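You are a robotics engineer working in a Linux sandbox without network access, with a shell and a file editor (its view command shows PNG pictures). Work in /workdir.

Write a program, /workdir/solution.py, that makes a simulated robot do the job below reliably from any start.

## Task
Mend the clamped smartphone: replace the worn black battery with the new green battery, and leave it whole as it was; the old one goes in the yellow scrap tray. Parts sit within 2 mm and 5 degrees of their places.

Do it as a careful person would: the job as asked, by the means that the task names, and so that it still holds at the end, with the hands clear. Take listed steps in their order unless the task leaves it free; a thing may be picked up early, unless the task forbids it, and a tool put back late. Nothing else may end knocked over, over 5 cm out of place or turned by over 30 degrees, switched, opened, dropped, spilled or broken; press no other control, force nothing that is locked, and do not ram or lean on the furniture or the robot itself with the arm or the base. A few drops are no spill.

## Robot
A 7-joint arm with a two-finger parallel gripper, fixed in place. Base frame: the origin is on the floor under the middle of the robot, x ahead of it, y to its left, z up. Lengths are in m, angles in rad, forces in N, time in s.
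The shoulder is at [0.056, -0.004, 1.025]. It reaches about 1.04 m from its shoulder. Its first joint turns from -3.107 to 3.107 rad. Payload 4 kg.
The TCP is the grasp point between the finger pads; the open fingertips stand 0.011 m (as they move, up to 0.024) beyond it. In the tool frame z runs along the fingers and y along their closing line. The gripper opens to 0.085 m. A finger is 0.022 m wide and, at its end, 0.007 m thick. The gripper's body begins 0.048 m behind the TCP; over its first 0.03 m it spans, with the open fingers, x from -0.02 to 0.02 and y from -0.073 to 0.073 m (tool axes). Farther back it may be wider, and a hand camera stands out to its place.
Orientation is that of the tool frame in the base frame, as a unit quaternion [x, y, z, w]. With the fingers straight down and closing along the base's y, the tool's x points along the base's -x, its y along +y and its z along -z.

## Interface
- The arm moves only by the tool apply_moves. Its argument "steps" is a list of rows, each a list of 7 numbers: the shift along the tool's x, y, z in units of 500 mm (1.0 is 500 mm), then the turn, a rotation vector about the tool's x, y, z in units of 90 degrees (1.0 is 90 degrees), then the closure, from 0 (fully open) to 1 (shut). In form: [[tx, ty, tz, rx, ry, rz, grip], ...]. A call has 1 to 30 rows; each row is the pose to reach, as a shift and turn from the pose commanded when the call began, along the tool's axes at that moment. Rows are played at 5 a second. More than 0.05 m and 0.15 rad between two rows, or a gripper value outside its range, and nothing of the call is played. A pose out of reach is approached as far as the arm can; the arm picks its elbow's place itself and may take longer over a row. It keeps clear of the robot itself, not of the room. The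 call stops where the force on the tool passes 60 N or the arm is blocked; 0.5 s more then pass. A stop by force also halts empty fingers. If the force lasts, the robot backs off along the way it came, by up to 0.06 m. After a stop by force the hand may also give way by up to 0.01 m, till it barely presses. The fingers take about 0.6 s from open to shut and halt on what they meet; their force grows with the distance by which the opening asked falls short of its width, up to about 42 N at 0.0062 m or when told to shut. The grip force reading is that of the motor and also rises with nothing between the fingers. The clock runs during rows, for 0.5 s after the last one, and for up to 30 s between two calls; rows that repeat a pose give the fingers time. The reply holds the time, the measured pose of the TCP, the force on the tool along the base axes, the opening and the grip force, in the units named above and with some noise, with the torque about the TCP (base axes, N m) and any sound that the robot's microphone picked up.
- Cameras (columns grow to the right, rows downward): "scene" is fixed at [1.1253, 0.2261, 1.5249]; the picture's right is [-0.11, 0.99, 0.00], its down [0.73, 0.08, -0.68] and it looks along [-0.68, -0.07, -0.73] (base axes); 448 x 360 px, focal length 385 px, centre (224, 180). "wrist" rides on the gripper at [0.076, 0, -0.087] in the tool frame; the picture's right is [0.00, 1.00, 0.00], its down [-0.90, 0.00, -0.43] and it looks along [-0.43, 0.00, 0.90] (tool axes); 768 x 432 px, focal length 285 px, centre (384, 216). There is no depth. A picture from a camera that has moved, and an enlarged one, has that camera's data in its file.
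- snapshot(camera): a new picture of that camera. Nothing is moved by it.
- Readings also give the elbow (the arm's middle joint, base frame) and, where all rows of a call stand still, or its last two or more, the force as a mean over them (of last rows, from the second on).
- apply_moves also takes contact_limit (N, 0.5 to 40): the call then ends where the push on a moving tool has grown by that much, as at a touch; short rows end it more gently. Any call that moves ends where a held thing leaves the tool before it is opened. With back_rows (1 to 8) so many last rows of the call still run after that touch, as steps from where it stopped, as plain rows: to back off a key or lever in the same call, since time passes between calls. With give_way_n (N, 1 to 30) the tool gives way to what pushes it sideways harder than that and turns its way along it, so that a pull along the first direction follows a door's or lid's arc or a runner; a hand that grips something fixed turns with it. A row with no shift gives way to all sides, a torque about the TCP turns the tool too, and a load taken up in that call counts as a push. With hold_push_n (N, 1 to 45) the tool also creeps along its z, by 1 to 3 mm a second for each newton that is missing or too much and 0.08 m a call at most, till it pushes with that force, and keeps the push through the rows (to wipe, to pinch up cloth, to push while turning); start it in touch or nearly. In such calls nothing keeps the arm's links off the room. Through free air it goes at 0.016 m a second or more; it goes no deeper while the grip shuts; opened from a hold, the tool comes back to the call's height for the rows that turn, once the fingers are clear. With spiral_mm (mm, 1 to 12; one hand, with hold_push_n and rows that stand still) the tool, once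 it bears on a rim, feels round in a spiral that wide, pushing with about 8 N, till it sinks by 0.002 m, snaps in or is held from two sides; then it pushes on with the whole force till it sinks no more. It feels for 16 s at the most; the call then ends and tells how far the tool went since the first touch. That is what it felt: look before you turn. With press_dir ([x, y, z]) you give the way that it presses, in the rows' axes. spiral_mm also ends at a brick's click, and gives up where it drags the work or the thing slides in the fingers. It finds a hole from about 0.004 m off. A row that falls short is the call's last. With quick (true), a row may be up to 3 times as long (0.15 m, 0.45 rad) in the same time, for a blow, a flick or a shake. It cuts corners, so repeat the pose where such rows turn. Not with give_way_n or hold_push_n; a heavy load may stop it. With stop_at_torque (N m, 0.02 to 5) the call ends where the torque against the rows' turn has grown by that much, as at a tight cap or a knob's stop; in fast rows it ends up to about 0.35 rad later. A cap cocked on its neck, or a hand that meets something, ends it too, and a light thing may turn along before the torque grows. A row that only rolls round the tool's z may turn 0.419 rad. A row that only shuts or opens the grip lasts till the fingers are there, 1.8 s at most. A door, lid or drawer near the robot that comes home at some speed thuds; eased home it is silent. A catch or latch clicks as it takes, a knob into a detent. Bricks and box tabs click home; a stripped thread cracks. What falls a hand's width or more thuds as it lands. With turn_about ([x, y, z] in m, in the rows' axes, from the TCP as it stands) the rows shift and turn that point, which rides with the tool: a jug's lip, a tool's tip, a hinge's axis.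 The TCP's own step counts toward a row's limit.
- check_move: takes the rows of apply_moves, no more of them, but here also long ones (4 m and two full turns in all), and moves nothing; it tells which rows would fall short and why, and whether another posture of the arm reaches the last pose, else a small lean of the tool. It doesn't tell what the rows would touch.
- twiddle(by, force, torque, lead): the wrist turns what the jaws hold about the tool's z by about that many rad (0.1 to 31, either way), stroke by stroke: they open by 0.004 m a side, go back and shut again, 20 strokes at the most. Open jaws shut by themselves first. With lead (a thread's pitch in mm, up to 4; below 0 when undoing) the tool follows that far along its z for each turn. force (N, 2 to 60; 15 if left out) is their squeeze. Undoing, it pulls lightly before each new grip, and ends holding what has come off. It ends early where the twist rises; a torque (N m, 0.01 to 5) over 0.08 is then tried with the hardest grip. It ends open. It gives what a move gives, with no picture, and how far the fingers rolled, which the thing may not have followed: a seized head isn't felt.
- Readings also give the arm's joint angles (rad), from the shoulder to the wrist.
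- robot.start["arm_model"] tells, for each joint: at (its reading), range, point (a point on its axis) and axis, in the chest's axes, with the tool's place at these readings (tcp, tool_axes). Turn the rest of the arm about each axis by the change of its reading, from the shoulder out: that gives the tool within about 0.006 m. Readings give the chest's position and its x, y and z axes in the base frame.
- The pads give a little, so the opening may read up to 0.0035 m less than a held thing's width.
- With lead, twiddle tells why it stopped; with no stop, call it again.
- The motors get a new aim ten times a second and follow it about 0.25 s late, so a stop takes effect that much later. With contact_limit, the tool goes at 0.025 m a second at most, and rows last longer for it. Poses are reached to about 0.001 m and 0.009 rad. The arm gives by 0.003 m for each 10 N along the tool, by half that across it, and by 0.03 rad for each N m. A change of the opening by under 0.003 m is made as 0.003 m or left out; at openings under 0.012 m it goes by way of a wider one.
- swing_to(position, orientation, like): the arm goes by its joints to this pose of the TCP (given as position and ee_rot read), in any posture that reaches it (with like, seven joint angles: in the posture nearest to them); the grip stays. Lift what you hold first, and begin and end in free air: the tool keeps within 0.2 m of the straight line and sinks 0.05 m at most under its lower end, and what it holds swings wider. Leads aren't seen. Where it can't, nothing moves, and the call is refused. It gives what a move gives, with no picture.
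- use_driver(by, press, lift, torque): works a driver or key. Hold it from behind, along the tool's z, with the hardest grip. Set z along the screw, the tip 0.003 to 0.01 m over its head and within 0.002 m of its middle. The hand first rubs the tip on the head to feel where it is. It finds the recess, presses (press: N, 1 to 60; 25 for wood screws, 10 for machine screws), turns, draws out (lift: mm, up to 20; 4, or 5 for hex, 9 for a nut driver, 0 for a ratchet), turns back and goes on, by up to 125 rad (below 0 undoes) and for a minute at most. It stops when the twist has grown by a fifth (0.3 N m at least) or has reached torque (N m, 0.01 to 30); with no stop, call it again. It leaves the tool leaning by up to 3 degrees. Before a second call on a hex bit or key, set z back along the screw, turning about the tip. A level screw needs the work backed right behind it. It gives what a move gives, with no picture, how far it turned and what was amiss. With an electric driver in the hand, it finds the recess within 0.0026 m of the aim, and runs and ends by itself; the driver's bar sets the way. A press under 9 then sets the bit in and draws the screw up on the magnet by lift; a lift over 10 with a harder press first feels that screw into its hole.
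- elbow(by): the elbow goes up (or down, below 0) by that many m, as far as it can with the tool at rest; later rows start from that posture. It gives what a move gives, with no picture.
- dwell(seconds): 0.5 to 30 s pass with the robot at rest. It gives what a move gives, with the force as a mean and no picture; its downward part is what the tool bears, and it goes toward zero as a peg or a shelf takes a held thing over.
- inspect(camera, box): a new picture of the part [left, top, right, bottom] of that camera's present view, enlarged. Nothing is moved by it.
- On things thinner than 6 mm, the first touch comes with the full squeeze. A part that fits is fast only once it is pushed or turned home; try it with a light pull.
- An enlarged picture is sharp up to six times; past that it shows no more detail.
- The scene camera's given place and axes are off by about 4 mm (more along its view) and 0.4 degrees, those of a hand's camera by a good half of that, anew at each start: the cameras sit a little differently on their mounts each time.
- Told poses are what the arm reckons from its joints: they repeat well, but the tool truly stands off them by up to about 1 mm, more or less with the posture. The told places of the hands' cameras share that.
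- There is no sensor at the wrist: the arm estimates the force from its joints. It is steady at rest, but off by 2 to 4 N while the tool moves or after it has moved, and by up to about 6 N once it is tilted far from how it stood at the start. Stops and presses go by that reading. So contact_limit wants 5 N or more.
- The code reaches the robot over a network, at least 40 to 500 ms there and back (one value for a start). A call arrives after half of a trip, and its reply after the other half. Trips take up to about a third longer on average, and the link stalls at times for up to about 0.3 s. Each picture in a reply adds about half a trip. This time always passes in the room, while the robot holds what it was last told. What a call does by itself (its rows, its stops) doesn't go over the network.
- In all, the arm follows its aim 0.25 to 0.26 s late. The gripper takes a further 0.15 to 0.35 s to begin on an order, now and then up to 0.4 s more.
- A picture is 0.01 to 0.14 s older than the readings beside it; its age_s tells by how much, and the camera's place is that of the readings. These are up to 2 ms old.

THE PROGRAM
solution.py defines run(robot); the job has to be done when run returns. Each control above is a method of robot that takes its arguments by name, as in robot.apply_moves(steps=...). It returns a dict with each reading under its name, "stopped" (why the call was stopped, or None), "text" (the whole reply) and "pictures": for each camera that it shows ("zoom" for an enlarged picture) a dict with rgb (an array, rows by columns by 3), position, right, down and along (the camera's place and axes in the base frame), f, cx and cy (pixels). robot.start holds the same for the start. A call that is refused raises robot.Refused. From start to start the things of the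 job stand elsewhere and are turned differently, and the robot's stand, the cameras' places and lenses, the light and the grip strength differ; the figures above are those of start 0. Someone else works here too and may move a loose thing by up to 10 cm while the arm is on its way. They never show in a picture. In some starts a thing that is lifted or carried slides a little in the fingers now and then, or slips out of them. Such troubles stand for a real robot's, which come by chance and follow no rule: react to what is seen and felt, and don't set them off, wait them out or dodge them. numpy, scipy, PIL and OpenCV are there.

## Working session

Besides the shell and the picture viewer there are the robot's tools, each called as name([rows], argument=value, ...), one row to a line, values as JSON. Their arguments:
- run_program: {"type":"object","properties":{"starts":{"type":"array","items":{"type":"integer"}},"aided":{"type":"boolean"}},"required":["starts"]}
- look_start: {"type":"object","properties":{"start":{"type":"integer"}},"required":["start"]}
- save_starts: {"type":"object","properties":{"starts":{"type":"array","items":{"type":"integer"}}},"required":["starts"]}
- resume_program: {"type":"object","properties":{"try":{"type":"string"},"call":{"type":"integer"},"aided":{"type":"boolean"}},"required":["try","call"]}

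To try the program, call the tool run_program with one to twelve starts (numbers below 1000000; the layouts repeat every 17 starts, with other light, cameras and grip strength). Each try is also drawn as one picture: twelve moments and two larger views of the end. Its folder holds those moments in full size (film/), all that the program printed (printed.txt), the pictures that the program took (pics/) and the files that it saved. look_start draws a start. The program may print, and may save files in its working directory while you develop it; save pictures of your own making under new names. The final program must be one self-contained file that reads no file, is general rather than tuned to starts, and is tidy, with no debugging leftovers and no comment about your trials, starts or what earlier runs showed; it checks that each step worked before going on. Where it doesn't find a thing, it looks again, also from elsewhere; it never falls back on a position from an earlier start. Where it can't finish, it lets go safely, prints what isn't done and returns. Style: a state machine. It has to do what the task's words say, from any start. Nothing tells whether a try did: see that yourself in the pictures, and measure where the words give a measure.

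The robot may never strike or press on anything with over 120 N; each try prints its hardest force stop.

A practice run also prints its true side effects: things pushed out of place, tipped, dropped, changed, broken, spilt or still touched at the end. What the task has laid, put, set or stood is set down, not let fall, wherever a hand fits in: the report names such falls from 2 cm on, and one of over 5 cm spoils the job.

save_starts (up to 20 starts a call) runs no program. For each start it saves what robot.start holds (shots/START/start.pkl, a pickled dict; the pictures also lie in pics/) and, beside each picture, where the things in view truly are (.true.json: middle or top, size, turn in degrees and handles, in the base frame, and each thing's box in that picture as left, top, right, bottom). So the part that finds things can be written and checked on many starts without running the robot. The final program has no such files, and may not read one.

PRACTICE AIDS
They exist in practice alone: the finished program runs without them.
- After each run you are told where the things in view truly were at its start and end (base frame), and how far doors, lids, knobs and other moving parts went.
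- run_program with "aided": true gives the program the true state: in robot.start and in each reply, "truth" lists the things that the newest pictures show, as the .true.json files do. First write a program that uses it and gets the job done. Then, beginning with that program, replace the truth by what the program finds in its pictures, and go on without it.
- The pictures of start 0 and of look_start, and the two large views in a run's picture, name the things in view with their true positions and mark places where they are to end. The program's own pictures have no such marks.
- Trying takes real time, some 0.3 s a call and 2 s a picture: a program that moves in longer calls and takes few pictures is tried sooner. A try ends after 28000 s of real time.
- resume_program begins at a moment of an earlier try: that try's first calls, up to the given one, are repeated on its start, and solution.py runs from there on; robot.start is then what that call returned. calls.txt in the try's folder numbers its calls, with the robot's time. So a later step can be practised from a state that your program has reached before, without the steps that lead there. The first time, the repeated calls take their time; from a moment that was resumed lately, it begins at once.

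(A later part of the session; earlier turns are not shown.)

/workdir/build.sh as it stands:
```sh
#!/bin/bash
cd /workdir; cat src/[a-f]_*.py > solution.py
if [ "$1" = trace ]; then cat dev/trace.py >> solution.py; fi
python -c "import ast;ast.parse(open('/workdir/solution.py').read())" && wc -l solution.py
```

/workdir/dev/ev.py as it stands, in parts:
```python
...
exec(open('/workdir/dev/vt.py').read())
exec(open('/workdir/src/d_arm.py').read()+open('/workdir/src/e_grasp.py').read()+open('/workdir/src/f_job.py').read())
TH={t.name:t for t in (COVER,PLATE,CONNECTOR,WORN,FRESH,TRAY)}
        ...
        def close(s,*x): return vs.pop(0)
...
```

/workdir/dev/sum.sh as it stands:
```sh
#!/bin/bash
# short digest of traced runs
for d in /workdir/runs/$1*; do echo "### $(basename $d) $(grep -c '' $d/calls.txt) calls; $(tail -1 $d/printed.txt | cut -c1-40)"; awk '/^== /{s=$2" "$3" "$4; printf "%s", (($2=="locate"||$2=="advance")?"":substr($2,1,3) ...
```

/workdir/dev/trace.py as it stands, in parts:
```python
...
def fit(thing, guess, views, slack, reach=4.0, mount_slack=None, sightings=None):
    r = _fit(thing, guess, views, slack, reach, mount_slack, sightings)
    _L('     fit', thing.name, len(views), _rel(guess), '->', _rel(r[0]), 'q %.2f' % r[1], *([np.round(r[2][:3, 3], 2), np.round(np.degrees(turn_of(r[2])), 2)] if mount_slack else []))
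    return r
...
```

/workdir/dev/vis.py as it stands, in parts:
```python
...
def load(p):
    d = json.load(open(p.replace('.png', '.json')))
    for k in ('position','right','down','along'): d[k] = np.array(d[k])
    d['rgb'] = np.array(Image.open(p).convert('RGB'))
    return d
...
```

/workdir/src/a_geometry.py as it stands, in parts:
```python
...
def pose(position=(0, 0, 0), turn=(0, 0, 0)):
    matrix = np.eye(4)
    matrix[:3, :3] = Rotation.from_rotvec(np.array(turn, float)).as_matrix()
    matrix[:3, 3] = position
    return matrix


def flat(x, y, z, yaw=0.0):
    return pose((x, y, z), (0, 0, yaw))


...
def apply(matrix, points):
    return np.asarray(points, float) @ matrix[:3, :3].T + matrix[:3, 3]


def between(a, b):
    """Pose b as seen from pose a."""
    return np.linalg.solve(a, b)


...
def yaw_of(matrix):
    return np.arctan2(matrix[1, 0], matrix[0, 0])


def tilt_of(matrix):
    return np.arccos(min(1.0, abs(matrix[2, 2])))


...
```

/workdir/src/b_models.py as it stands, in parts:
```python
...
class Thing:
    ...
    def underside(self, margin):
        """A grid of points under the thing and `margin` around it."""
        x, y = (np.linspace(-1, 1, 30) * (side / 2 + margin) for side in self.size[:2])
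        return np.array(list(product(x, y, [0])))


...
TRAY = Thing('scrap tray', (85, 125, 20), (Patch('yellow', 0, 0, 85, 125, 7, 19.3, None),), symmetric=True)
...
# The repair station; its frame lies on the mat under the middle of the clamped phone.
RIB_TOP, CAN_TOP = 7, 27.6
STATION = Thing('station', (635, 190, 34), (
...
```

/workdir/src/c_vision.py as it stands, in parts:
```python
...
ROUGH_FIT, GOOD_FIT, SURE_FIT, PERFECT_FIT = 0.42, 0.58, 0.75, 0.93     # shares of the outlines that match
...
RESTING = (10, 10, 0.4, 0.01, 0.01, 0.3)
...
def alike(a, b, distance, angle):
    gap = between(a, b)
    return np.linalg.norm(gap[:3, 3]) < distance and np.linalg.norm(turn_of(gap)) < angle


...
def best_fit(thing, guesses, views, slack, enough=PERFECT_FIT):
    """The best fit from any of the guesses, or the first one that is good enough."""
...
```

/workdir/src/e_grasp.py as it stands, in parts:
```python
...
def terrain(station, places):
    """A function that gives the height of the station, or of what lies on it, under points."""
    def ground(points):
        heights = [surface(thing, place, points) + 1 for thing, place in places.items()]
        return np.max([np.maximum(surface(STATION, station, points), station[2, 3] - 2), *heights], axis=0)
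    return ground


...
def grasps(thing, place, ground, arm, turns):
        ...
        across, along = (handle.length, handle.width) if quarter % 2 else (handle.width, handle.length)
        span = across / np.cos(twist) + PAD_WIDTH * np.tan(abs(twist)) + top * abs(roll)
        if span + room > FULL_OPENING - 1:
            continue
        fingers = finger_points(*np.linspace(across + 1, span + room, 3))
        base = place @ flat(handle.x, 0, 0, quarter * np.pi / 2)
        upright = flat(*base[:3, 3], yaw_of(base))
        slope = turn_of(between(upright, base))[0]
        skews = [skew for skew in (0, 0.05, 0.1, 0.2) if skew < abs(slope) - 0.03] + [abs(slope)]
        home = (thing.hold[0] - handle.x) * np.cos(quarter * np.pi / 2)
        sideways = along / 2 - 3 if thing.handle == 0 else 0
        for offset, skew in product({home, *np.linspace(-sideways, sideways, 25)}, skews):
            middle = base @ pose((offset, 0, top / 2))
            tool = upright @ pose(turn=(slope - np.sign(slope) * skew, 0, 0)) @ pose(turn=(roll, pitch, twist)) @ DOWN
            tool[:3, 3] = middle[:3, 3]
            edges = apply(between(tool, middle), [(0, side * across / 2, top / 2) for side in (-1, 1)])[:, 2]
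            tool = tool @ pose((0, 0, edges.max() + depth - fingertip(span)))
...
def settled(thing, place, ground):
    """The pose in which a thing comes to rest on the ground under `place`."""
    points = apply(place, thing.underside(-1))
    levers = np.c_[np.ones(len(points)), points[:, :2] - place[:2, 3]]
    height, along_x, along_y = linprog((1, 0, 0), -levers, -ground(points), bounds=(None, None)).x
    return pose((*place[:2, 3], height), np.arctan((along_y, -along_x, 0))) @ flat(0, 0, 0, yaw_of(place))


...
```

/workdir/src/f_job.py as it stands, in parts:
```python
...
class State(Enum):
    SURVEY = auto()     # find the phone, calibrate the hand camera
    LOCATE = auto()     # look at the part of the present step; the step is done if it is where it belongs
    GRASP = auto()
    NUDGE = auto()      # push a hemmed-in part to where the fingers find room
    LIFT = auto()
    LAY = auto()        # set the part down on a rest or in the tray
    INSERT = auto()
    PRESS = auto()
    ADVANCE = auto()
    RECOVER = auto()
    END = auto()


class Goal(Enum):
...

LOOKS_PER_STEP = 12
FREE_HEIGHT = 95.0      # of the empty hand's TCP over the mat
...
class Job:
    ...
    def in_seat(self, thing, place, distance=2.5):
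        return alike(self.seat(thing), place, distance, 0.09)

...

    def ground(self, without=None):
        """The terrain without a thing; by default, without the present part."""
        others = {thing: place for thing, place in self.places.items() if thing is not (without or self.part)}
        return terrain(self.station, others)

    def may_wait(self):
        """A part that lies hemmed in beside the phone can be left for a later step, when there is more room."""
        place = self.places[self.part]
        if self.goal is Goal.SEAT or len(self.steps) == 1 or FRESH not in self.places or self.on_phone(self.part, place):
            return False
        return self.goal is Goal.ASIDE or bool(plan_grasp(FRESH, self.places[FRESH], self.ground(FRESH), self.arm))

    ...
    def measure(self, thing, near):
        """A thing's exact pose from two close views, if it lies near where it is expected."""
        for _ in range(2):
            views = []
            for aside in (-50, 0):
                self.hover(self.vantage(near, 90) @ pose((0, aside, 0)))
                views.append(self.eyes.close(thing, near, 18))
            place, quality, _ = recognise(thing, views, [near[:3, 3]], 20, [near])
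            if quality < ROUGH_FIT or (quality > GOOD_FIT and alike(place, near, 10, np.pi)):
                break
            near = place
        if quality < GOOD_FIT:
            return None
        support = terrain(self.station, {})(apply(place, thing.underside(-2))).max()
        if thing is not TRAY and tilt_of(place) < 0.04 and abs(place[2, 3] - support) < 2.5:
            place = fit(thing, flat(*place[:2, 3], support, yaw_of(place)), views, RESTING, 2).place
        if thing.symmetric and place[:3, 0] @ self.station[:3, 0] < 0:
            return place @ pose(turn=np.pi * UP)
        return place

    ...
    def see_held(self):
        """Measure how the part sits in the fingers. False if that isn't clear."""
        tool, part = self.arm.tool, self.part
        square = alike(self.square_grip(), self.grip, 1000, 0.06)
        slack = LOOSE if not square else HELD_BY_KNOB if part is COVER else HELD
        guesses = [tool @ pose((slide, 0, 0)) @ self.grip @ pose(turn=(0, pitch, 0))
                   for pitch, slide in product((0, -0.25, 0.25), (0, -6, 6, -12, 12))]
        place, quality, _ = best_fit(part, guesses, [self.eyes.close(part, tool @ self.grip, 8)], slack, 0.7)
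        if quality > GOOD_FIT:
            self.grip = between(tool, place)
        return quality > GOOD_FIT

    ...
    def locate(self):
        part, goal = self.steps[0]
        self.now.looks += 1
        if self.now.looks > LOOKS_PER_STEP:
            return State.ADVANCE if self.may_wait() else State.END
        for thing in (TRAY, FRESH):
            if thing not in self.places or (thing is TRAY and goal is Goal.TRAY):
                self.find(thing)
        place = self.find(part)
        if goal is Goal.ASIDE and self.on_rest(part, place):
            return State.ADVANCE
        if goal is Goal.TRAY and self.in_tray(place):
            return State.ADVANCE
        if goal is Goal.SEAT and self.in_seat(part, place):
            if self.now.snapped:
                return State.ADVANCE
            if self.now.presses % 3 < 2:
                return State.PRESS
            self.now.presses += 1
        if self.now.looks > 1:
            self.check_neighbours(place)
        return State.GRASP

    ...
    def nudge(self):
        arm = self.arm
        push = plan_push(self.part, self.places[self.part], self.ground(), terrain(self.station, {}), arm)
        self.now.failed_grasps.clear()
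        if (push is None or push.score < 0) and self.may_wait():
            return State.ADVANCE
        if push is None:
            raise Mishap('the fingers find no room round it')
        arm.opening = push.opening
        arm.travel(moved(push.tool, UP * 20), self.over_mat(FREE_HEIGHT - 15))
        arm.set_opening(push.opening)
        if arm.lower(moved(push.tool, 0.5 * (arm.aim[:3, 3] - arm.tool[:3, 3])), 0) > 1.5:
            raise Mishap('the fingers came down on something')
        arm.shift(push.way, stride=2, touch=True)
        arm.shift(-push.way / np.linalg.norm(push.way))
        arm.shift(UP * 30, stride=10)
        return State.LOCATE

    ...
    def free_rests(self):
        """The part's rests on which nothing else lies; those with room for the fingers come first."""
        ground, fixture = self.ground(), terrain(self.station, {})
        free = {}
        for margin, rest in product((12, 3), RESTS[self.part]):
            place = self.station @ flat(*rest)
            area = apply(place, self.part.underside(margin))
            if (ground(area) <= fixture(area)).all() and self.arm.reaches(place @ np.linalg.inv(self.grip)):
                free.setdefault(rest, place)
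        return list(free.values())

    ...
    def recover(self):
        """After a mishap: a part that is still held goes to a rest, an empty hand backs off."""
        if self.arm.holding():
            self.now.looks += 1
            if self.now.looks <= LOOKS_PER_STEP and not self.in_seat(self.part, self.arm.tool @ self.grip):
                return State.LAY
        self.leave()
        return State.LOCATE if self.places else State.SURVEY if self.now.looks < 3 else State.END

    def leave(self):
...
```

```bash
cd /workdir; python - <<'E'
import re
def sub(f,a,b):
    s=open(f).read(); assert s.count(a)==1,(f,a,s.count(a)); open(f,'w').write(s.replace(a,b))
sub('src/b_models.py','RIB_TOP, CAN_TOP = 7, 27.6','RIB_TOP, CAN_TOP = 7, 28.5')
sub('src/f_job.py','''        tool, part = self.arm.tool, self.part
        square =''','''        part = self.part
        view = self.eyes.close(part, self.arm.tool @ self.grip, 8)
        square =''')
sub('src/f_job.py','''        guesses = [tool @ pose((slide, 0, 0)) @ self.grip @ pose(turn=(0, pitch, 0))
''','''        guesses = [view.tool @ pose((slide, 0, 0)) @ self.grip @ pose(turn=(0, pitch, 0))
''')
sub('src/f_job.py','''best_fit(part, guesses, [self.eyes.close(part, tool @ self.grip, 8)], slack, 0.7)
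        if quality > GOOD_FIT:
            self.grip = between(tool, place)''','''best_fit(part, guesses, [view], slack, 0.7)
        if quality > GOOD_FIT:
            self.grip = between(view.tool, place)''')
sub('src/f_job.py','''        support = terrain(self.station, {})(apply(place, thing.underside(-2))).max()
        if thing is not TRAY and tilt_of(place) < 0.04 and abs(place[2, 3] - support) < 2.5:
            place = fit(thing, flat(*place[:2, 3], support, yaw_of(place)), views, RESTING, 2).place
''','''        resting = settled(thing, place, self.fixture)
        if thing is not TRAY and alike(resting, place, 2.5, 0.04):
            place = fit(thing, resting, views, RESTING, 2).place
''')
sub('src/f_job.py','''    def ground(self, without=None):''','''    def fixture(self, points):
        """The height of the bare station under points."""
        return terrain(self.station, {})(points)

    def ground(self, without=None):''')
sub('src/f_job.py','self.ground(), terrain(self.station, {}), arm)','self.ground(), self.fixture, arm)')
sub('src/f_job.py','''        ground, fixture = self.ground(), terrain(self.station, {})
        free = {}''','''        ground, free = self.ground(), {}''')
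sub('src/f_job.py','(ground(area) <= fixture(area))','(ground(area) <= self.fixture(area))')
sub('src/f_job.py','''        if self.now.looks > LOOKS_PER_STEP:
            return State.ADVANCE if self.may_wait() else State.END
        for thing in (TRAY''','''        for thing in (TRAY''')
sub('src/f_job.py','''        if goal is Goal.SEAT and self.in_seat(part, place):
            if self.now.snapped:
                return State.ADVANCE
            if self.now.presses''','''        seated = goal is Goal.SEAT and self.in_seat(part, place)
        if seated and self.now.snapped:
            return State.ADVANCE
        if self.now.looks > LOOKS_PER_STEP:
            return State.GIVE_UP
        if seated:
            if self.now.presses''')
sub('src/f_job.py','''    RECOVER = auto()
''','''    RECOVER = auto()
    GIVE_UP = auto()
''')
sub('src/f_job.py','''        return State.LOCATE if self.places else State.SURVEY if self.now.looks < 3 else State.END
''','''        if not self.places:
            return State.SURVEY if self.now.looks < 3 else State.END
        return State.LOCATE if self.now.looks <= LOOKS_PER_STEP else State.GIVE_UP

    def give_up(self):
        return State.ADVANCE if self.may_wait() else State.END
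''')
sub('src/f_job.py','LOOKS_PER_STEP = 12','LOOKS_PER_STEP = 16')
sub('src/e_grasp.py','if skew < abs(slope) - 0.03]','if skew < abs(slope) - 0.015]')
E
grep -n "may_wait" -A7 src/f_job.py | sed -n 1,12p; ./build.sh trace
```

```text
109:    def may_wait(self):
110-        """A part that lies hemmed in beside the phone can be left for a later step, when there is more room."""
111-        place = self.places[self.part]
112-        if self.goal is Goal.SEAT or len(self.steps) == 1 or FRESH not in self.places or self.on_phone(self.part, place):
113-            return False
114-        return self.goal is Goal.ASIDE or bool(plan_grasp(FRESH, self.places[FRESH], self.ground(FRESH), self.arm))
115-
116-    # -------- looking
--
339:        if (push is None or push.score < 0) and self.may_wait():
340-            return State.ADVANCE
341-        if push is None:
1345 solution.py
```

run_program(starts=[100,101,102,103,104,105,106,107,108,109,110,111], aided=true)

```text
start 100: the program ran to its end; ended at 8 s after 4 calls; force stops 0; side effects: none; picture: runs/030_start100/film.png
truly, at the start (base frame, m): new green battery middle [0.653, 0.352, 0.768], turned -54.0 degrees; phone back cover middle [0.562, 0.478, 0.797], turned -45.0 degrees; yellow scrap tray top [0.736, 0.273, 0.766], turned -39.0 degrees
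truly, at the end (base frame, m): new green battery middle [0.653, 0.352, 0.768], turned -54.0 degrees; phone back cover middle [0.562, 0.478, 0.797], turned -45.0 degrees; yellow scrap tray top [0.736, 0.273, 0.766], turned -39.0 degrees; scrap tray middle [0.736, 0.273, 0.772], turned -39.0 degrees
back cover: a place is out of reach
back cover: a place is out of reach
The hand could not be taken clear: a place is out of reach
Not done: the back cover is not taken off and laid aside.
Not done: the coil plate is not taken off and laid aside.
Not done: the connector is not taken off and laid aside.
Not done: the worn battery is not put in the scrap tray.
Not done: the new battery is not pressed home in the phone.
Not done: the connector is not pressed home in the phone.
Not done: the coil plate is not pressed home in the phone.
Not done: the back cover is not pressed home in the phone.

start 101: the program ran to its end; ended at 429 s after 371 calls; force stops 0; side effects: none; picture: runs/030_start101/film.png
truly, at the start (base frame, m): new green battery middle [0.481, 0.328, 0.771], turned -38.0 degrees; phone back cover middle [0.421, 0.477, 0.797], turned -45.0 degrees; yellow scrap tray top [0.585, 0.274, 0.766], turned -45.0 degrees
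truly, at the end (base frame, m): phone back cover middle [0.421, 0.477, 0.797], turned -45.0 degrees; worn black battery middle [0.585, 0.275, 0.768], turned -45.0 degrees; yellow scrap tray top [0.585, 0.274, 0.766], turned -45.0 degrees; scrap tray middle [0.585, 0.274, 0.772], turned -45.0 degrees; phone leaflet middle [0.767, 0.134, 0.829], turned -45.0 degrees; screen cloth middle [0.884, 0.316, 0.761], its own corners [[0.777, 0.314, 0.761], [0.884, 0.212, 0.761], [0.988, 0.316, 0.761], [0.881, 0.418, 0.761]], 100% lying open; UV lamp start key middle [0.873, 0.468, 0.842], slid to -0.0 (shut 0.0, open 0.001); battery tester switch middle [0.684, 0.613, 0.786], turned to -14.0 degrees (shut -14.0, open 14.0); water bottle cap middle [0.972, 0.202, 0.927], turned -45.0 degrees; water bottle middle [0.972, 0.202, 0.846], turned -45.0 degrees; UV lamp drawer middle [0.873, 0.57, 0.78], slid to 0.0 (shut 0.0, open 0.165)
truly, parts that move: tester charge key slides from 0 (shut) to 1 (open) mm: -0 at the start, -0 to -0 on the way, -0 at the end; battery tester switch turns from -14 (shut) to 14 (open) degrees: -14 at the start, -14 to -14 on the way, -14 at the end; warming plate switch turns from -14 (shut) to 14 (open) degrees: -14 at the start, -14 to -14 on the way, -14 at the end; warming plate dial turns from 0 (shut) to 180 (open) degrees: 0 at the start, 0 to 0 on the way, 0 at the end; tester contact lid turns from 0 (shut) to 105 (open) degrees: -0 at the start, -0 to -0 on the way, -0 at the end; UV lamp start key slides from 0 (shut) to 1 (open) mm: -0 at the start, -0 to -0 on the way, -0 at the end; UV lamp drawer slides from 0 (shut) to 165 (open) mm: 0 at the start, 0 to 0 on the way, 0 at the end; bit case lid turns from 0 (shut) to 120 (open) degrees: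 -0 at the start, -0 to -0 on the way, -0 at the end
Done: the new battery is in, the phone is whole, the worn battery is in the scrap tray.

start 102: the program ran to its end; ended at 534 s after 481 calls; force stops 0; side effects: none; picture: runs/030_start102/film.png
truly, at the start (base frame, m): new green battery middle [0.532, 0.321, 0.771], turned -47.0 degrees; phone back cover middle [0.421, 0.407, 0.797], turned -45.0 degrees; yellow scrap tray top [0.594, 0.211, 0.766], turned -45.0 degrees; white phone middle [0.42, 0.647, 0.764], turned 45.0 degrees
truly, at the end (base frame, m): phone back cover middle [0.421, 0.407, 0.797], turned -45.0 degrees; worn black battery middle [0.594, 0.211, 0.768], turned -45.0 degrees; yellow scrap tray top [0.594, 0.211, 0.766], turned -45.0 degrees; scrap tray middle [0.594, 0.211, 0.772], turned -45.0 degrees; phone leaflet middle [0.767, 0.063, 0.829], turned -45.0 degrees; screen cloth middle [0.884, 0.245, 0.761], its own corners [[0.777, 0.243, 0.761], [0.884, 0.141, 0.761], [0.988, 0.246, 0.761], [0.881, 0.347, 0.761]], 100% lying open; battery tester switch middle [0.684, 0.543, 0.786], turned to -14.0 degrees (shut -14.0, open 14.0); water bottle cap middle [0.972, 0.131, 0.927], turned -45.0 degrees; water bottle middle [0.972, 0.131, 0.846], turned -45.0 degrees; UV lamp drawer middle [0.873, 0.499, 0.78], slid to 0.0 (shut 0.0, open 0.165); UV curing lamp middle [0.898, 0.524, 0.812], turned -45.0 degrees
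truly, parts that move: tester charge key slides from 0 (shut) to 1 (open) mm: -0 at the start, -0 to -0 on the way, -0 at the end; battery tester switch turns from -14 (shut) to 14 (open) degrees: -14 at the start, -14 to -14 on the way, -14 at the end; warming plate switch turns from -14 (shut) to 14 (open) degrees: -14 at the start, -14 to -14 on the way, -14 at the end; tester contact lid turns from 0 (shut) to 105 (open) degrees: -0 at the start, -0 to -0 on the way, -0 at the end; UV lamp drawer slides from 0 (shut) to 165 (open) mm: 0 at the start, 0 to 0 on the way, 0 at the end; UV lamp start key slides from 0 (shut) to 1 (open) mm: -0 at the start, -0 to -0 on the way, -0 at the end
connector: the fingers did not close on it
new battery: the fingers came down on something
Done: the new battery is in, the phone is whole, the worn battery is in the scrap tray.

start 103: the program ran to its end; ended at 532 s after 412 calls; force stops 0; side effects: none; picture: runs/030_start103/film.png
truly, at the start (base frame, m): new green battery middle [0.596, 0.279, 0.768], turned -59.0 degrees; phone back cover middle [0.491, 0.407, 0.797], turned -45.0 degrees; yellow scrap tray top [0.682, 0.221, 0.766], turned -48.0 degrees
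truly, at the end (base frame, m): phone back cover middle [0.491, 0.407, 0.797], turned -45.0 degrees; worn black battery middle [0.681, 0.222, 0.768], turned -48.0 degrees; yellow scrap tray top [0.682, 0.221, 0.766], turned -48.0 degrees; scrap tray middle [0.682, 0.221, 0.772], turned -48.0 degrees; phone leaflet middle [0.833, 0.063, 0.829], turned -46.0 degrees; screen cloth middle [0.955, 0.245, 0.761], its own corners [[0.847, 0.243, 0.761], [0.954, 0.141, 0.761], [1.058, 0.246, 0.761], [0.952, 0.347, 0.761]], 100% lying open; water bottle cap middle [1.043, 0.131, 0.927], turned -45.0 degrees; water bottle middle [1.043, 0.131, 0.846], turned -45.0 degrees; UV lamp drawer middle [0.944, 0.499, 0.78], slid to 0.0 (shut 0.0, open 0.165); UV curing lamp middle [0.969, 0.524, 0.812], turned -45.0 degrees
truly, parts that move: tester charge key slides from 0 (shut) to 1 (open) mm: -0 at the start, -0 to -0 on the way, -0 at the end; battery tester switch turns from -14 (shut) to 14 (open) degrees: -14 at the start, -14 to -14 on the way, -14 at the end; warming plate switch turns from -14 (shut) to 14 (open) degrees: -14 at the start, -14 to -14 on the way, -14 at the end; warming plate dial turns from 0 (shut) to 180 (open) degrees: 0 at the start, 0 to 0 on the way, 0 at the end; tester contact lid turns from 0 (shut) to 105 (open) degrees: -0 at the start, -0 to -0 on the way, -0 at the end; UV lamp drawer slides from 0 (shut) to 165 (open) mm: 0 at the start, 0 to 0 on the way, 0 at the end
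Done: the new battery is in, the phone is whole, the worn battery is in the scrap tray.

start 104: the program ran to its end; ended at 430 s after 382 calls; force stops 0; side effects: none; picture: runs/030_start104/film.png
truly, at the start (base frame, m): new green battery middle [0.674, 0.343, 0.771], turned -44.0 degrees; phone back cover middle [0.527, 0.442, 0.797], turned -45.0 degrees; yellow scrap tray top [0.715, 0.239, 0.766], turned -45.0 degrees
truly, at the end (base frame, m): phone back cover middle [0.527, 0.442, 0.797], turned -45.0 degrees; worn black battery middle [0.715, 0.24, 0.768], turned -45.0 degrees; yellow scrap tray top [0.716, 0.239, 0.766], turned -45.0 degrees; scrap tray middle [0.716, 0.239, 0.772], turned -45.0 degrees; phone leaflet middle [0.868, 0.095, 0.829], turned -44.0 degrees; screen cloth middle [0.99, 0.28, 0.761], its own corners [[0.883, 0.279, 0.761], [0.99, 0.177, 0.761], [1.094, 0.281, 0.761], [0.987, 0.383, 0.761]], 100% lying open; UV lamp start key middle [0.979, 0.432, 0.842], slid to -0.0 (shut 0.0, open 0.001); water bottle cap middle [1.078, 0.167, 0.927], turned -45.0 degrees; water bottle middle [1.078, 0.167, 0.846], turned -45.0 degrees; UV lamp drawer middle [0.98, 0.535, 0.78], slid to 0.0 (shut 0.0, open 0.165); UV curing lamp middle [1.004, 0.559, 0.812], turned -45.0 degrees
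truly, parts that move: battery tester switch turns from -14 (shut) to 14 (open) degrees: -14 at the start, -14 to -14 on the way, -14 at the end; tester charge key slides from 0 (shut) to 1 (open) mm: -0 at the start, -0 to -0 on the way, -0 at the end; warming plate dial turns from 0 (shut) to 180 (open) degrees: 0 at the start, 0 to 0 on the way, 0 at the end; tester contact lid turns from 0 (shut) to 105 (open) degrees: -0 at the start, -0 to -0 on the way, -0 at the end; UV lamp start key slides from 0 (shut) to 1 (open) mm: -0 at the start, -0 to -0 on the way, -0 at the end; UV lamp drawer slides from 0 (shut) to 165 (open) mm: 0 at the start, 0 to 0 on the way, 0 at the end; bit case lid turns from 0 (shut) to 120 (open) degrees: -0 at the start, -0 to -0 on the way, -0 at the end
Done: the new battery is in, the phone is whole, the worn battery is in the scrap tray.

start 105: the program ran to its end; ended at 412 s after 372 calls; force stops 0; side effects: none; picture: runs/030_start105/film.png
truly, at the start (base frame, m): new green battery middle [0.451, 0.349, 0.768], turned -64.0 degrees; phone back cover middle [0.35, 0.477, 0.797], turned -45.0 degrees; yellow scrap tray top [0.545, 0.285, 0.766], turned -47.0 degrees
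truly, at the end (base frame, m): phone back cover middle [0.35, 0.477, 0.797], turned -45.0 degrees; worn black battery middle [0.544, 0.286, 0.768], turned -47.0 degrees; yellow scrap tray top [0.545, 0.285, 0.766], turned -47.0 degrees; scrap tray middle [0.545, 0.285, 0.772], turned -47.0 degrees; phone leaflet middle [0.696, 0.134, 0.829], turned -45.0 degrees; screen cloth middle [0.814, 0.316, 0.761], its own corners [[0.706, 0.314, 0.761], [0.813, 0.212, 0.761], [0.917, 0.316, 0.761], [0.81, 0.418, 0.761]], 100% lying open; water bottle cap middle [0.901, 0.202, 0.927], turned -45.0 degrees; water bottle middle [0.901, 0.202, 0.846], turned -45.0 degrees; UV lamp drawer middle [0.803, 0.57, 0.78], slid to 0.0 (shut 0.0, open 0.165); UV curing lamp middle [0.827, 0.594, 0.812], turned -45.0 degrees
truly, parts that move: tester charge key slides from 0 (shut) to 1 (open) mm: -0 at the start, -0 to -0 on the way, -0 at the end; battery tester switch turns from -14 (shut) to 14 (open) degrees: -14 at the start, -14 to -14 on the way, -14 at the end; warming plate switch turns from -14 (shut) to 14 (open) degrees: -14 at the start, -14 to -14 on the way, -14 at the end; warming plate dial turns from 0 (shut) to 180 (open) degrees: 0 at the start, 0 to 0 on the way, 0 at the end; tester contact lid turns from 0 (shut) to 105 (open) degrees: -0 at the start, -0 to -0 on the way, -0 at the end; UV lamp drawer slides from 0 (shut) to 165 (open) mm: 0 at the start, 0 to 0 on the way, 0 at the end; UV lamp start key slides from 0 (shut) to 1 (open) mm: -0 at the start, -0 to -0 on the way, -0 at the end
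Done: the new battery is in, the phone is whole, the worn battery is in the scrap tray.

start 106: the program ran to its end; ended at 642 s after 400 calls; force stops 0; side effects: none; picture: runs/030_start106/film.png
truly, at the start (base frame, m): new green battery middle [0.491, 0.295, 0.769], turned -45.0 degrees; phone back cover middle [0.385, 0.442, 0.797], turned -45.0 degrees; yellow scrap tray top [0.566, 0.235, 0.766], turned -46.0 degrees
truly, at the end (base frame, m): phone back cover middle [0.385, 0.442, 0.797], turned -45.0 degrees; worn black battery middle [0.566, 0.236, 0.768], turned -46.0 degrees; yellow scrap tray top [0.566, 0.235, 0.766], turned -46.0 degrees; scrap tray middle [0.566, 0.235, 0.772], turned -46.0 degrees; phone leaflet middle [0.723, 0.088, 0.829], turned -46.0 degrees; screen cloth middle [0.849, 0.28, 0.761], its own corners [[0.741, 0.278, 0.761], [0.848, 0.177, 0.761], [0.952, 0.281, 0.761], [0.845, 0.383, 0.761]], 100% lying open; battery tester switch middle [0.648, 0.578, 0.786], turned to -14.0 degrees (shut -14.0, open 14.0); water bottle middle [0.937, 0.167, 0.846], turned -45.0 degrees; UV lamp drawer middle [0.838, 0.535, 0.78], slid to 0.0 (shut 0.0, open 0.165)
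truly, parts that move: tester charge key slides from 0 (shut) to 1 (open) mm: -0 at the start, -0 to -0 on the way, -0 at the end; battery tester switch turns from -14 (shut) to 14 (open) degrees: -14 at the start, -14 to -14 on the way, -14 at the end; warming plate switch turns from -14 (shut) to 14 (open) degrees: -14 at the start, -14 to -14 on the way, -14 at the end; warming plate dial turns from 0 (shut) to 180 (open) degrees: 0 at the start, 0 to 0 on the way, 0 at the end; tester contact lid turns from 0 (shut) to 105 (open) degrees: -0 at the start, -0 to -0 on the way, -0 at the end; UV lamp drawer slides from 0 (shut) to 165 (open) mm: 0 at the start, 0 to 0 on the way, 0 at the end; UV lamp start key slides from 0 (shut) to 1 (open) mm: -0 at the start, -0 to -0 on the way, -0 at the end
Done: the new battery is in, the phone is whole, the worn battery is in the scrap tray.

start 107: the program ran to its end; ended at 611 s after 464 calls; force stops 0; side effects: none; picture: runs/030_start107/film.png
truly, at the start (base frame, m): new green battery middle [0.563, 0.28, 0.77], turned -46.0 degrees; phone back cover middle [0.491, 0.407, 0.797], turned -45.0 degrees; yellow scrap tray top [0.667, 0.201, 0.766], turned -46.0 degrees; white phone middle [0.491, 0.647, 0.764], turned 45.0 degrees
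truly, at the end (base frame, m): phone back cover middle [0.491, 0.407, 0.797], turned -45.0 degrees; worn black battery middle [0.666, 0.201, 0.768], turned -46.0 degrees; yellow scrap tray top [0.667, 0.201, 0.766], turned -46.0 degrees; scrap tray middle [0.667, 0.201, 0.772], turned -46.0 degrees; phone leaflet middle [0.838, 0.063, 0.829], turned -45.0 degrees; screen cloth middle [0.955, 0.245, 0.761], its own corners [[0.848, 0.243, 0.761], [0.954, 0.141, 0.761], [1.059, 0.245, 0.761], [0.952, 0.347, 0.761]], 100% lying open; battery tester switch middle [0.755, 0.542, 0.786], turned to -14.0 degrees (shut -14.0, open 14.0); water bottle cap middle [1.043, 0.131, 0.927], turned -45.0 degrees; water bottle middle [1.043, 0.131, 0.846], turned -45.0 degrees; UV lamp drawer middle [0.944, 0.499, 0.78], slid to 0.0 (shut 0.0, open 0.165)
truly, parts that move: tester charge key slides from 0 (shut) to 1 (open) mm: -0 at the start, -0 to -0 on the way, -0 at the end; battery tester switch turns from -14 (shut) to 14 (open) degrees: -14 at the start, -14 to -14 on the way, -14 at the end; warming plate switch turns from -14 (shut) to 14 (open) degrees: -14 at the start, -14 to -14 on the way, -14 at the end; tester contact lid turns from 0 (shut) to 105 (open) degrees: -0 at the start, -0 to -0 on the way, -0 at the end; UV lamp drawer slides from 0 (shut) to 165 (open) mm: 0 at the start, 0 to 0 on the way, 0 at the end; UV lamp start key slides from 0 (shut) to 1 (open) mm: -0 at the start, -0 to -0 on the way, -0 at the end
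coil plate: it slipped out of the fingers
new battery: the fingers came down on something
new battery: it slipped out of the fingers
Done: the new battery is in, the phone is whole, the worn battery is in the scrap tray.

start 108: the program ran to its end; ended at 591 s after 477 calls; force stops 0; side effects: none; picture: runs/030_start108/film.png
truly, at the start (base frame, m): new green battery middle [0.654, 0.299, 0.764], turned -58.0 degrees; phone back cover middle [0.562, 0.407, 0.797], turned -45.0 degrees; yellow scrap tray top [0.738, 0.2, 0.766], turned -46.0 degrees; scrap tray middle [0.738, 0.2, 0.772], turned -46.0 degrees
truly, at the end (base frame, m): phone back cover middle [0.562, 0.407, 0.797], turned -45.0 degrees; worn black battery middle [0.738, 0.201, 0.768], turned -46.0 degrees; yellow scrap tray top [0.738, 0.2, 0.766], turned -46.0 degrees; scrap tray middle [0.738, 0.2, 0.772], turned -46.0 degrees; phone leaflet middle [0.909, 0.063, 0.829], turned -45.0 degrees; screen cloth middle [1.026, 0.245, 0.761], its own corners [[0.918, 0.243, 0.761], [1.025, 0.141, 0.761], [1.129, 0.246, 0.761], [1.022, 0.347, 0.761]], 100% lying open; battery tester switch middle [0.825, 0.543, 0.786], turned to -14.0 degrees (shut -14.0, open 14.0); water bottle cap middle [1.114, 0.131, 0.927], turned -45.0 degrees; water bottle middle [1.114, 0.131, 0.846], turned -45.0 degrees; tester charge key middle [0.798, 0.571, 0.786], slid to -0.0 (shut 0.0, open 0.001); UV lamp drawer middle [1.015, 0.499, 0.78], slid to 0.0 (shut 0.0, open 0.165)
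truly, parts that move: tester charge key slides from 0 (shut) to 1 (open) mm: -0 at the start, -0 to -0 on the way, -0 at the end; battery tester switch turns from -14 (shut) to 14 (open) degrees: -14 at the start, -14 to -14 on the way, -14 at the end; UV lamp start key slides from 0 (shut) to 1 (open) mm: -0 at the start, -0 to -0 on the way, -0 at the end; UV lamp drawer slides from 0 (shut) to 165 (open) mm: 0 at the start, 0 to 0 on the way, 0 at the end
coil plate: it slipped out of the fingers
new battery: it slipped out of the fingers
Done: the new battery is in, the phone is whole, the worn battery is in the scrap tray.

start 109: the program ran to its end; ended at 596 s after 371 calls; force stops 0; side effects: none; picture: runs/030_start109/film.png
truly, at the start (base frame, m): new green battery middle [0.483, 0.33, 0.771], turned -44.0 degrees; phone back cover middle [0.421, 0.477, 0.797], turned -45.0 degrees; yellow scrap tray top [0.599, 0.272, 0.766], turned -47.0 degrees
truly, at the end (base frame, m): phone back cover middle [0.421, 0.477, 0.797], turned -45.0 degrees; worn black battery middle [0.599, 0.272, 0.768], turned -47.0 degrees; yellow scrap tray top [0.599, 0.272, 0.766], turned -47.0 degrees; scrap tray middle [0.599, 0.272, 0.772], turned -47.0 degrees; phone leaflet middle [0.774, 0.136, 0.829], turned -42.0 degrees; screen cloth middle [0.884, 0.316, 0.761], its own corners [[0.777, 0.314, 0.761], [0.884, 0.212, 0.761], [0.988, 0.316, 0.761], [0.881, 0.418, 0.761]], 100% lying open; battery tester switch middle [0.684, 0.613, 0.786], turned to -14.0 degrees (shut -14.0, open 14.0); water bottle cap middle [0.972, 0.202, 0.927], turned -45.0 degrees; water bottle middle [0.972, 0.202, 0.846], turned -45.0 degrees; tester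 charge key middle [0.657, 0.642, 0.786], slid to -0.0 (shut 0.0, open 0.001); UV lamp drawer middle [0.873, 0.57, 0.78], slid to 0.0 (shut 0.0, open 0.165)
truly, parts that move: tester charge key slides from 0 (shut) to 1 (open) mm: -0 at the start, -0 to -0 on the way, -0 at the end; battery tester switch turns from -14 (shut) to 14 (open) degrees: -14 at the start, -14 to -14 on the way, -14 at the end; warming plate dial turns from 0 (shut) to 180 (open) degrees: 0 at the start, 0 to 0 on the way, 0 at the end; warming plate switch turns from -14 (shut) to 14 (open) degrees: -14 at the start, -14 to -14 on the way, -14 at the end; tester contact lid turns from 0 (shut) to 105 (open) degrees: -0 at the start, -0 to -0 on the way, -0 at the end; UV lamp drawer slides from 0 (shut) to 165 (open) mm: 0 at the start, 0 to 0 on the way, 0 at the end; UV lamp start key slides from 0 (shut) to 1 (open) mm: -0 at the start, -0 to -0 on the way, -0 at the end
Done: the new battery is in, the phone is whole, the worn battery is in the scrap tray.

start 110: the program ran to its end; ended at 553 s after 433 calls; force stops 0; side effects: none; picture: runs/030_start110/film.png
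truly, at the start (base frame, m): new green battery middle [0.615, 0.258, 0.764], turned -44.0 degrees; phone back cover middle [0.527, 0.371, 0.797], turned -45.0 degrees; yellow scrap tray top [0.698, 0.163, 0.766], turned -48.0 degrees
truly, at the end (base frame, m): worn black battery middle [0.698, 0.163, 0.768], turned -48.0 degrees; yellow scrap tray top [0.698, 0.163, 0.766], turned -48.0 degrees; scrap tray middle [0.698, 0.163, 0.772], turned -48.0 degrees; phone leaflet middle [0.873, 0.028, 0.829], turned -45.0 degrees; screen cloth middle [0.99, 0.21, 0.761], its own corners [[0.883, 0.208, 0.761], [0.99, 0.106, 0.761], [1.094, 0.21, 0.761], [0.987, 0.312, 0.761]], 100% lying open; water bottle cap middle [1.078, 0.096, 0.927], turned -45.0 degrees; water bottle middle [1.078, 0.096, 0.846], turned -45.0 degrees; UV lamp drawer middle [0.98, 0.464, 0.78], slid to 0.0 (shut 0.0, open 0.165)
truly, parts that move: tester charge key slides from 0 (shut) to 1 (open) mm: -0 at the start, -0 to -0 on the way, -0 at the end; battery tester switch turns from -14 (shut) to 14 (open) degrees: -14 at the start, -14 to -14 on the way, -14 at the end; warming plate switch turns from -14 (shut) to 14 (open) degrees: -14 at the start, -14 to -14 on the way, -14 at the end; warming plate dial turns from 0 (shut) to 180 (open) degrees: 0 at the start, 0 to 0 on the way, 0 at the end; tester contact lid turns from 0 (shut) to 105 (open) degrees: -0 at the start, -0 to -0 on the way, -0 at the end; UV lamp drawer slides from 0 (shut) to 165 (open) mm: 0 at the start, 0 to 0 on the way, 0 at the end; UV lamp start key slides from 0 (shut) to 1 (open) mm: -0 at the start, -0 to -0 on the way, -0 at the end; bit case lid turns from 0 (shut) to 120 (open) degrees: -0 at the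 start, -0 to -0 on the way, -0 at the end
coil plate: it slipped out of the fingers
Done: the new battery is in, the phone is whole, the worn battery is in the scrap tray.

start 111: the program ran to its end; ended at 633 s after 424 calls; force stops 0; side effects: none; picture: runs/030_start111/film.png
truly, at the start (base frame, m): new green battery middle [0.55, 0.253, 0.764], turned -31.0 degrees; phone back cover middle [0.456, 0.371, 0.797], turned -45.0 degrees; yellow scrap tray top [0.632, 0.177, 0.766], turned -48.0 degrees
truly, at the end (base frame, m): phone back cover middle [0.456, 0.371, 0.797], turned -45.0 degrees; worn black battery middle [0.633, 0.177, 0.768], turned -48.0 degrees; yellow scrap tray top [0.632, 0.177, 0.766], turned -48.0 degrees; scrap tray middle [0.632, 0.177, 0.772], turned -48.0 degrees; phone leaflet middle [0.798, 0.018, 0.829], turned -46.0 degrees; screen cloth middle [0.92, 0.209, 0.761], its own corners [[0.812, 0.207, 0.761], [0.919, 0.106, 0.761], [1.023, 0.21, 0.761], [0.916, 0.312, 0.761]], 100% lying open; battery tester switch middle [0.719, 0.507, 0.786], turned to -14.0 degrees (shut -14.0, open 14.0); water bottle cap middle [1.008, 0.095, 0.927], turned -45.0 degrees; tester charge key middle [0.692, 0.535, 0.786], slid to -0.0 (shut 0.0, open 0.001); water bottle middle [1.008, 0.095, 0.846], turned -45.0 degrees; UV lamp drawer middle [0.909, 0.464, 0.78], slid to 0.0 (shut 0.0, open 0.165); UV curing lamp middle [0.933, 0.488, 0.812], turned -45.0 degrees
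truly, parts that move: tester charge key slides from 0 (shut) to 1 (open) mm: -0 at the start, -0 to -0 on the way, -0 at the end; battery tester switch turns from -14 (shut) to 14 (open) degrees: -14 at the start, -14 to -14 on the way, -14 at the end; warming plate switch turns from -14 (shut) to 14 (open) degrees: -14 at the start, -14 to -14 on the way, -14 at the end; tester contact lid turns from 0 (shut) to 105 (open) degrees: -0 at the start, -0 to -0 on the way, -0 at the end; UV lamp drawer slides from 0 (shut) to 165 (open) mm: 0 at the start, 0 to 0 on the way, 0 at the end; UV lamp start key slides from 0 (shut) to 1 (open) mm: -0 at the start, -0 to -0 on the way, -0 at the end
Done: the new battery is in, the phone is whole, the worn battery is in the scrap tray.
```

```bash
cd /workdir; cat runs/030_start100/trace.txt runs/030_start100/calls.txt | cut -c1-400; dev/sum.sh 030; ls runs/030_start100/pics
```

```text
== survey back cover t=0.0 call=1
    mv (478.7 283.8 1026.8 | 0.2 0.0 -37.2) e [0. 0. 0.] F [-1  0 -1] w 85.1 gf 0 out of reach, approached as far as the arm can: row 9 (row 9: joint 1 
!! MISHAP a place is out of reach
== recover back cover t=4.9 call=3
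    mv (479.9 282.9 1036.7 | 0.3 -0.1 -37.4) e [0. 0. 0.] F [-1  0 -1] w 85.1 gf 0 out of reach, approached as far as the arm can: row 2 (row 2: joint 1 
!! MISHAP a place is out of reach
    mv (479.6 281.3 1051.9 | 1.1 -0.2 -37.3) e [0. 0. 0.] F [-1  0  0] w 85.1 gf 0 out of reach, approached as far as the arm can: row 3 (row 3: joint 1 
1 0.2 s snapshot
2 4.9 s apply_moves
3 6.2 s apply_moves
4 7.7 s apply_moves
### 030_start100 4 calls; Not done: the back cover is not pressed 
surbc [a place is out of reach] recbc [a place is out of reach] 
### 030_start101 371 calls; Done: the new battery is in, the phone i
surbc ASIDE grawb lifwb laywb granb lifnb insnb prenb CLOSE 
### 030_start102 481 calls; Done: the new battery is in, the phone i
surbc grabc lifbc laybc gracp lifcp laycp gract [the fingers did not close on it] recct gract lifct layct grawb lifwb laywb granb [the fingers came down on something] recnb granb nudnb granb nudnb granb lifnb laynb granb lifnb insnb prenb CLOSE 
### 030_start103 412 calls; Done: the new battery is in, the phone i
surbc ASIDE grawb lifwb laywb granb lifnb laynb granb lifnb insnb prenb CLOSE 
### 030_start104 382 calls; Done: the new battery is in, the phone i
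surbc ASIDE grawb lifwb laywb granb lifnb insnb prenb CLOSE 
### 030_start105 372 calls; Done: the new battery is in, the phone i
surbc ASIDE grawb lifwb laywb granb lifnb insnb prenb CLOSE 
### 030_start106 400 calls; Done: the new battery is in, the phone i
surbc ASIDE grawb lifwb laywb granb lifnb laynb granb lifnb insnb prenb CLOSE 
### 030_start107 464 calls; Done: the new battery is in, the phone i
surbc grabc lifbc laybc gracp lifcp laycp [it slipped out of the fingers] reccp gracp lifcp laycp gract lifct layct grawb lifwb laywb granb [the fingers came down on something] recnb granb lifnb insnb [it slipped out of the fingers] recnb granb lifnb insnb prenb CLOSE 
### 030_start108 477 calls; Done: the new battery is in, the phone i
surbc grabc lifbc laybc gracp lifcp laycp [it slipped out of the fingers] reccp gracp lifcp laycp gract lifct layct grawb lifwb laywb granb lifnb {unseen} laynb [it slipped out of the fingers] recnb granb lifnb laynb granb lifnb insnb prenb CLOSE 
### 030_start109 371 calls; Done: the new battery is in, the phone i
surbc ASIDE grawb lifwb laywb granb lifnb insnb prenb CLOSE 
### 030_start110 433 calls; Done: the new battery is in, the phone i
surbc grabc lifbc laybc gracp lifcp laycp [it slipped out of the fingers] reccp gracp lifcp laycp gract lifct layct grawb lifwb laywb granb lifnb {unseen} laynb granb lifnb insnb prenb CLOSE 
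### 030_start111 424 calls; Done: the new battery is in, the phone i
surbc ASIDE grawb lifwb laywb granb nudnb granb lifnb laynb granb lifnb insnb prenb CLOSE 
000_scene.json
000_scene.png
000_wrist.json
000_wrist.png
001_scene.json
001_scene.png
```

save_starts(starts=[100])

```text
shots/100: start.pkl, pics/000_scene.true.json, pics/000_wrist.true.json
```

```bash
cd /workdir; python - <<'E'
import pickle,glob,numpy as np
for d in sorted(glob.glob('shots/*'),key=lambda s:int(s.split('/')[1])):
    s=pickle.load(open(d+'/start.pkl','rb'))
    print(d,np.round(s['joint angles'],2),np.round(s['position'],3),np.round(s['elbow'],2))
s=pickle.load(open('shots/100/start.pkl','rb'))
print(s['arm_model']); print(s['text'])
E
```

```text
shots/0 [-0.78  0.44 -1.27  1.39  0.42  1.61  2.7 ] [0.456 0.012 1.114] [ 0.18 -0.13  1.41]
shots/1 [ 1.35  0.27 -0.01  1.65  0.    1.22  1.78] [0.144 0.4   1.012] [0.09 0.11 1.43]
shots/2 [-0.34  0.41 -1.06  1.55  0.36  1.4   2.4 ] [0.434 0.152 1.052] [ 0.21 -0.06  1.41]
shots/3 [ 0.18  0.45 -0.51  1.4   0.22  1.35  2.45] [0.471 0.226 1.028] [0.24 0.03 1.4 ]
shots/4 [ 1.08  0.31 -0.    1.56  0.    1.28  2.06] [0.26  0.379 1.025] [0.13 0.11 1.43]
shots/5 [ 0.16  0.21  0.48  1.62 -0.1   1.33 -2.81] [ 0.44  -0.084  1.052] [0.15 0.01 1.44]
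shots/6 [ 0.78  0.25 -0.02  1.4   0.    1.5   2.34] [0.349 0.299 1.1  ] [0.14 0.07 1.43]
shots/7 [ 1.31  0.31  0.01  1.37 -0.01  1.46  1.84] [0.174 0.426 1.082] [0.1  0.12 1.43]
shots/8 [ 1.2   0.23 -0.02  1.48  0.    1.43  1.92] [0.201 0.381 1.081] [0.1  0.09 1.43]
shots/9 [ 0.58  0.46 -0.15  1.27  0.06  1.42  2.42] [0.447 0.308 1.046] [0.22 0.1  1.4 ]
shots/10 [ 1.59  0.15 -0.03  1.5   0.    1.49  1.52] [0.041 0.374 1.107] [0.06 0.06 1.44]
shots/11 [ 0.88  0.05 -0.    1.59  0.    1.5   2.26] [0.271 0.261 1.112] [0.08 0.01 1.45]
shots/12 [-0.44  0.42 -1.11  1.54  0.38  1.42  2.45] [0.442 0.124 1.056] [ 0.21 -0.08  1.41]
shots/13 [ 1.54  0.14 -0.01  1.6   0.    1.4   1.6 ] [0.068 0.37  1.078] [0.07 0.06 1.44]
shots/14 [ 0.83  0.35 -0.02  1.47  0.01  1.32  2.29] [0.356 0.335 1.033] [0.16 0.1  1.42]
shots/15 [ 1.15  0.25 -0.03  1.6   0.01  1.3   1.96] [0.214 0.376 1.037] [0.11 0.09 1.43]
shots/16 [ 1.18  0.33 -0.04  1.54  0.02  1.27  1.92] [0.213 0.408 1.023] [0.12 0.12 1.42]
shots/17 [-0.48  0.56 -1.12  1.4   0.49  1.48  2.53] [0.5   0.079 1.052] [ 0.25 -0.11  1.39]
shots/18 [ 0.24  0.5   0.74  1.4  -0.34  1.37 -2.63] [ 0.533 -0.103  1.018] [0.26 0.04 1.39]
shots/19 [-0.53  0.42 -1.25  1.54  0.39  1.47  2.41] [0.426 0.122 1.075] [ 0.2  -0.09  1.41]
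shots/20 [ 0.87  0.22 -0.    1.58  0.    1.34  2.27] [0.314 0.305 1.054] [0.12 0.07 1.44]
shots/34 [ 1.03  0.29 -0.05  1.49  0.02  1.36  2.06] [0.265 0.375 1.052] [0.13 0.1  1.43]
shots/35 [ 1.04  0.3  -0.02  1.55  0.    1.29  2.08] [0.27  0.373 1.029] [0.13 0.11 1.43]
shots/36 [-0.74  0.6  -1.58  1.45  0.6   1.67  2.38] [0.444 0.055 1.101] [ 0.22 -0.16  1.38]
shots/37 [-0.78  0.7  -1.62  1.49  0.7   1.66  2.36] [0.459 0.031 1.075] [ 0.24 -0.19  1.35]
shots/100 [ 2.18 -0.68  1.48  1.42  0.69  1.75  2.56] [ 0.473 -0.033  1.106] [ 0.22 -0.21  1.36]
{'at': [2.1766, -0.67998, 1.4769, 1.41686, 0.69098, 1.74725, 2.55953], 'range': [[-3.05433, 3.05433], [-2.19911, 2.19911], [-3.05433, 3.05433], [0.03491, 2.53073], [-3.05433, 3.05433], [-2.04204, 2.04204], [-3.05433, 3.05433]], 'point': [[0.06, 0.0, -0.1284], [0.0644, 0.0031, 0.0], [0.145, -0.1021, 0.1636], [0.217, -0.2071, 0.3312], [0.3852, -0.0907, 0.3721], [0.4722, -0.0334, 0.3909], [0.4725, -0.0333, 0.2235]], 'axis': [[0.0, 0.0, 1.0], [-0.822, -0.5695, 0.0], [-0.3581, 0.5169, -0.7776], [-0.518, 0.5829, 0.626], [-0.8225, -0.5403, -0.1775], [-0.5488, 0.836, -0.0015], [-0.0024, 0.0002, 1.0]], 'slides': [False, False, False, False, False, False, False], 'tcp': [0.4729, -0.0333, 0.0814], 'tool_axes': [[-1.0, 0.0011, -0.0024], [0.0011, 1.0, -0.0002], [0.0024, -0.0002, -1.0]]}
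time_s: 0.0
position: [0.4729, -0.0334, 1.1063]
ee_rot: [0.0, 1.0, 0.0, 0.001]
contact_force: [0.0, 0.0, 0.0]
wrist_torque: [0.0, 0.0, 0.0]
width: 0.0851
gripper_force: 0.0
joint angles: [2.176, -0.681, 1.477, 1.417, 0.691, 1.747, 2.56]
elbow: [0.2169, -0.2069, 1.356]
chest position: [-0.0, 0.0001, 1.0249]
chest axes: [[1.0, 0.0004, 0.0], [-0.0004, 1.0, 0.0], [0.0, 0.0, 1.0]]
```

save_starts(starts=[200,201,202,203,204,205,206,207,208,209,210,211,212,213,214,215,216,217,218,219])

```text
shots/200: start.pkl, pics/000_scene.true.json, pics/000_wrist.true.json
shots/201: start.pkl, pics/000_scene.true.json, pics/000_wrist.true.json
shots/202: start.pkl, pics/000_scene.true.json, pics/000_wrist.true.json
shots/203: start.pkl, pics/000_scene.true.json, pics/000_wrist.true.json
shots/204: start.pkl, pics/000_scene.true.json, pics/000_wrist.true.json
shots/205: start.pkl, pics/000_scene.true.json, pics/000_wrist.true.json
shots/206: start.pkl, pics/000_scene.true.json, pics/000_wrist.true.json
shots/207: start.pkl, pics/000_scene.true.json, pics/000_wrist.true.json
shots/208: start.pkl, pics/000_scene.true.json, pics/000_wrist.true.json
shots/209: start.pkl, pics/000_scene.true.json, pics/000_wrist.true.json
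shots/210: start.pkl, pics/000_scene.true.json, pics/000_wrist.true.json
shots/211: start.pkl, pics/000_scene.true.json, pics/000_wrist.true.json
shots/212: start.pkl, pics/000_scene.true.json, pics/000_wrist.true.json
shots/213: start.pkl, pics/000_scene.true.json, pics/000_wrist.true.json
shots/214: start.pkl, pics/000_scene.true.json, pics/000_wrist.true.json
shots/215: start.pkl, pics/000_scene.true.json, pics/000_wrist.true.json
shots/216: start.pkl, pics/000_scene.true.json, pics/000_wrist.true.json
shots/217: start.pkl, pics/000_scene.true.json, pics/000_wrist.true.json
shots/218: start.pkl, pics/000_scene.true.json, pics/000_wrist.true.json
shots/219: start.pkl, pics/000_scene.true.json, pics/000_wrist.true.json
```

save_starts(starts=[220,221,222,223,224,225,226,227,228,229,230,231,232,233,234,235,236,237,238,239])

```text
shots/220: start.pkl, pics/000_scene.true.json, pics/000_wrist.true.json
shots/221: start.pkl, pics/000_scene.true.json, pics/000_wrist.true.json
shots/222: start.pkl, pics/000_scene.true.json, pics/000_wrist.true.json
shots/223: start.pkl, pics/000_scene.true.json, pics/000_wrist.true.json
shots/224: start.pkl, pics/000_scene.true.json, pics/000_wrist.true.json
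shots/225: start.pkl, pics/000_scene.true.json, pics/000_wrist.true.json
shots/226: start.pkl, pics/000_scene.true.json, pics/000_wrist.true.json
shots/227: start.pkl, pics/000_scene.true.json, pics/000_wrist.true.json
shots/228: start.pkl, pics/000_scene.true.json, pics/000_wrist.true.json
shots/229: start.pkl, pics/000_scene.true.json, pics/000_wrist.true.json
shots/230: start.pkl, pics/000_scene.true.json, pics/000_wrist.true.json
shots/231: start.pkl, pics/000_scene.true.json, pics/000_wrist.true.json
shots/232: start.pkl, pics/000_scene.true.json, pics/000_wrist.true.json
shots/233: start.pkl, pics/000_scene.true.json, pics/000_wrist.true.json
shots/234: start.pkl, pics/000_scene.true.json, pics/000_wrist.true.json
shots/235: start.pkl, pics/000_scene.true.json, pics/000_wrist.true.json
shots/236: start.pkl, pics/000_scene.true.json, pics/000_wrist.true.json
shots/237: start.pkl, pics/000_scene.true.json, pics/000_wrist.true.json
shots/238: start.pkl, pics/000_scene.true.json, pics/000_wrist.true.json
shots/239: start.pkl, pics/000_scene.true.json, pics/000_wrist.true.json
```

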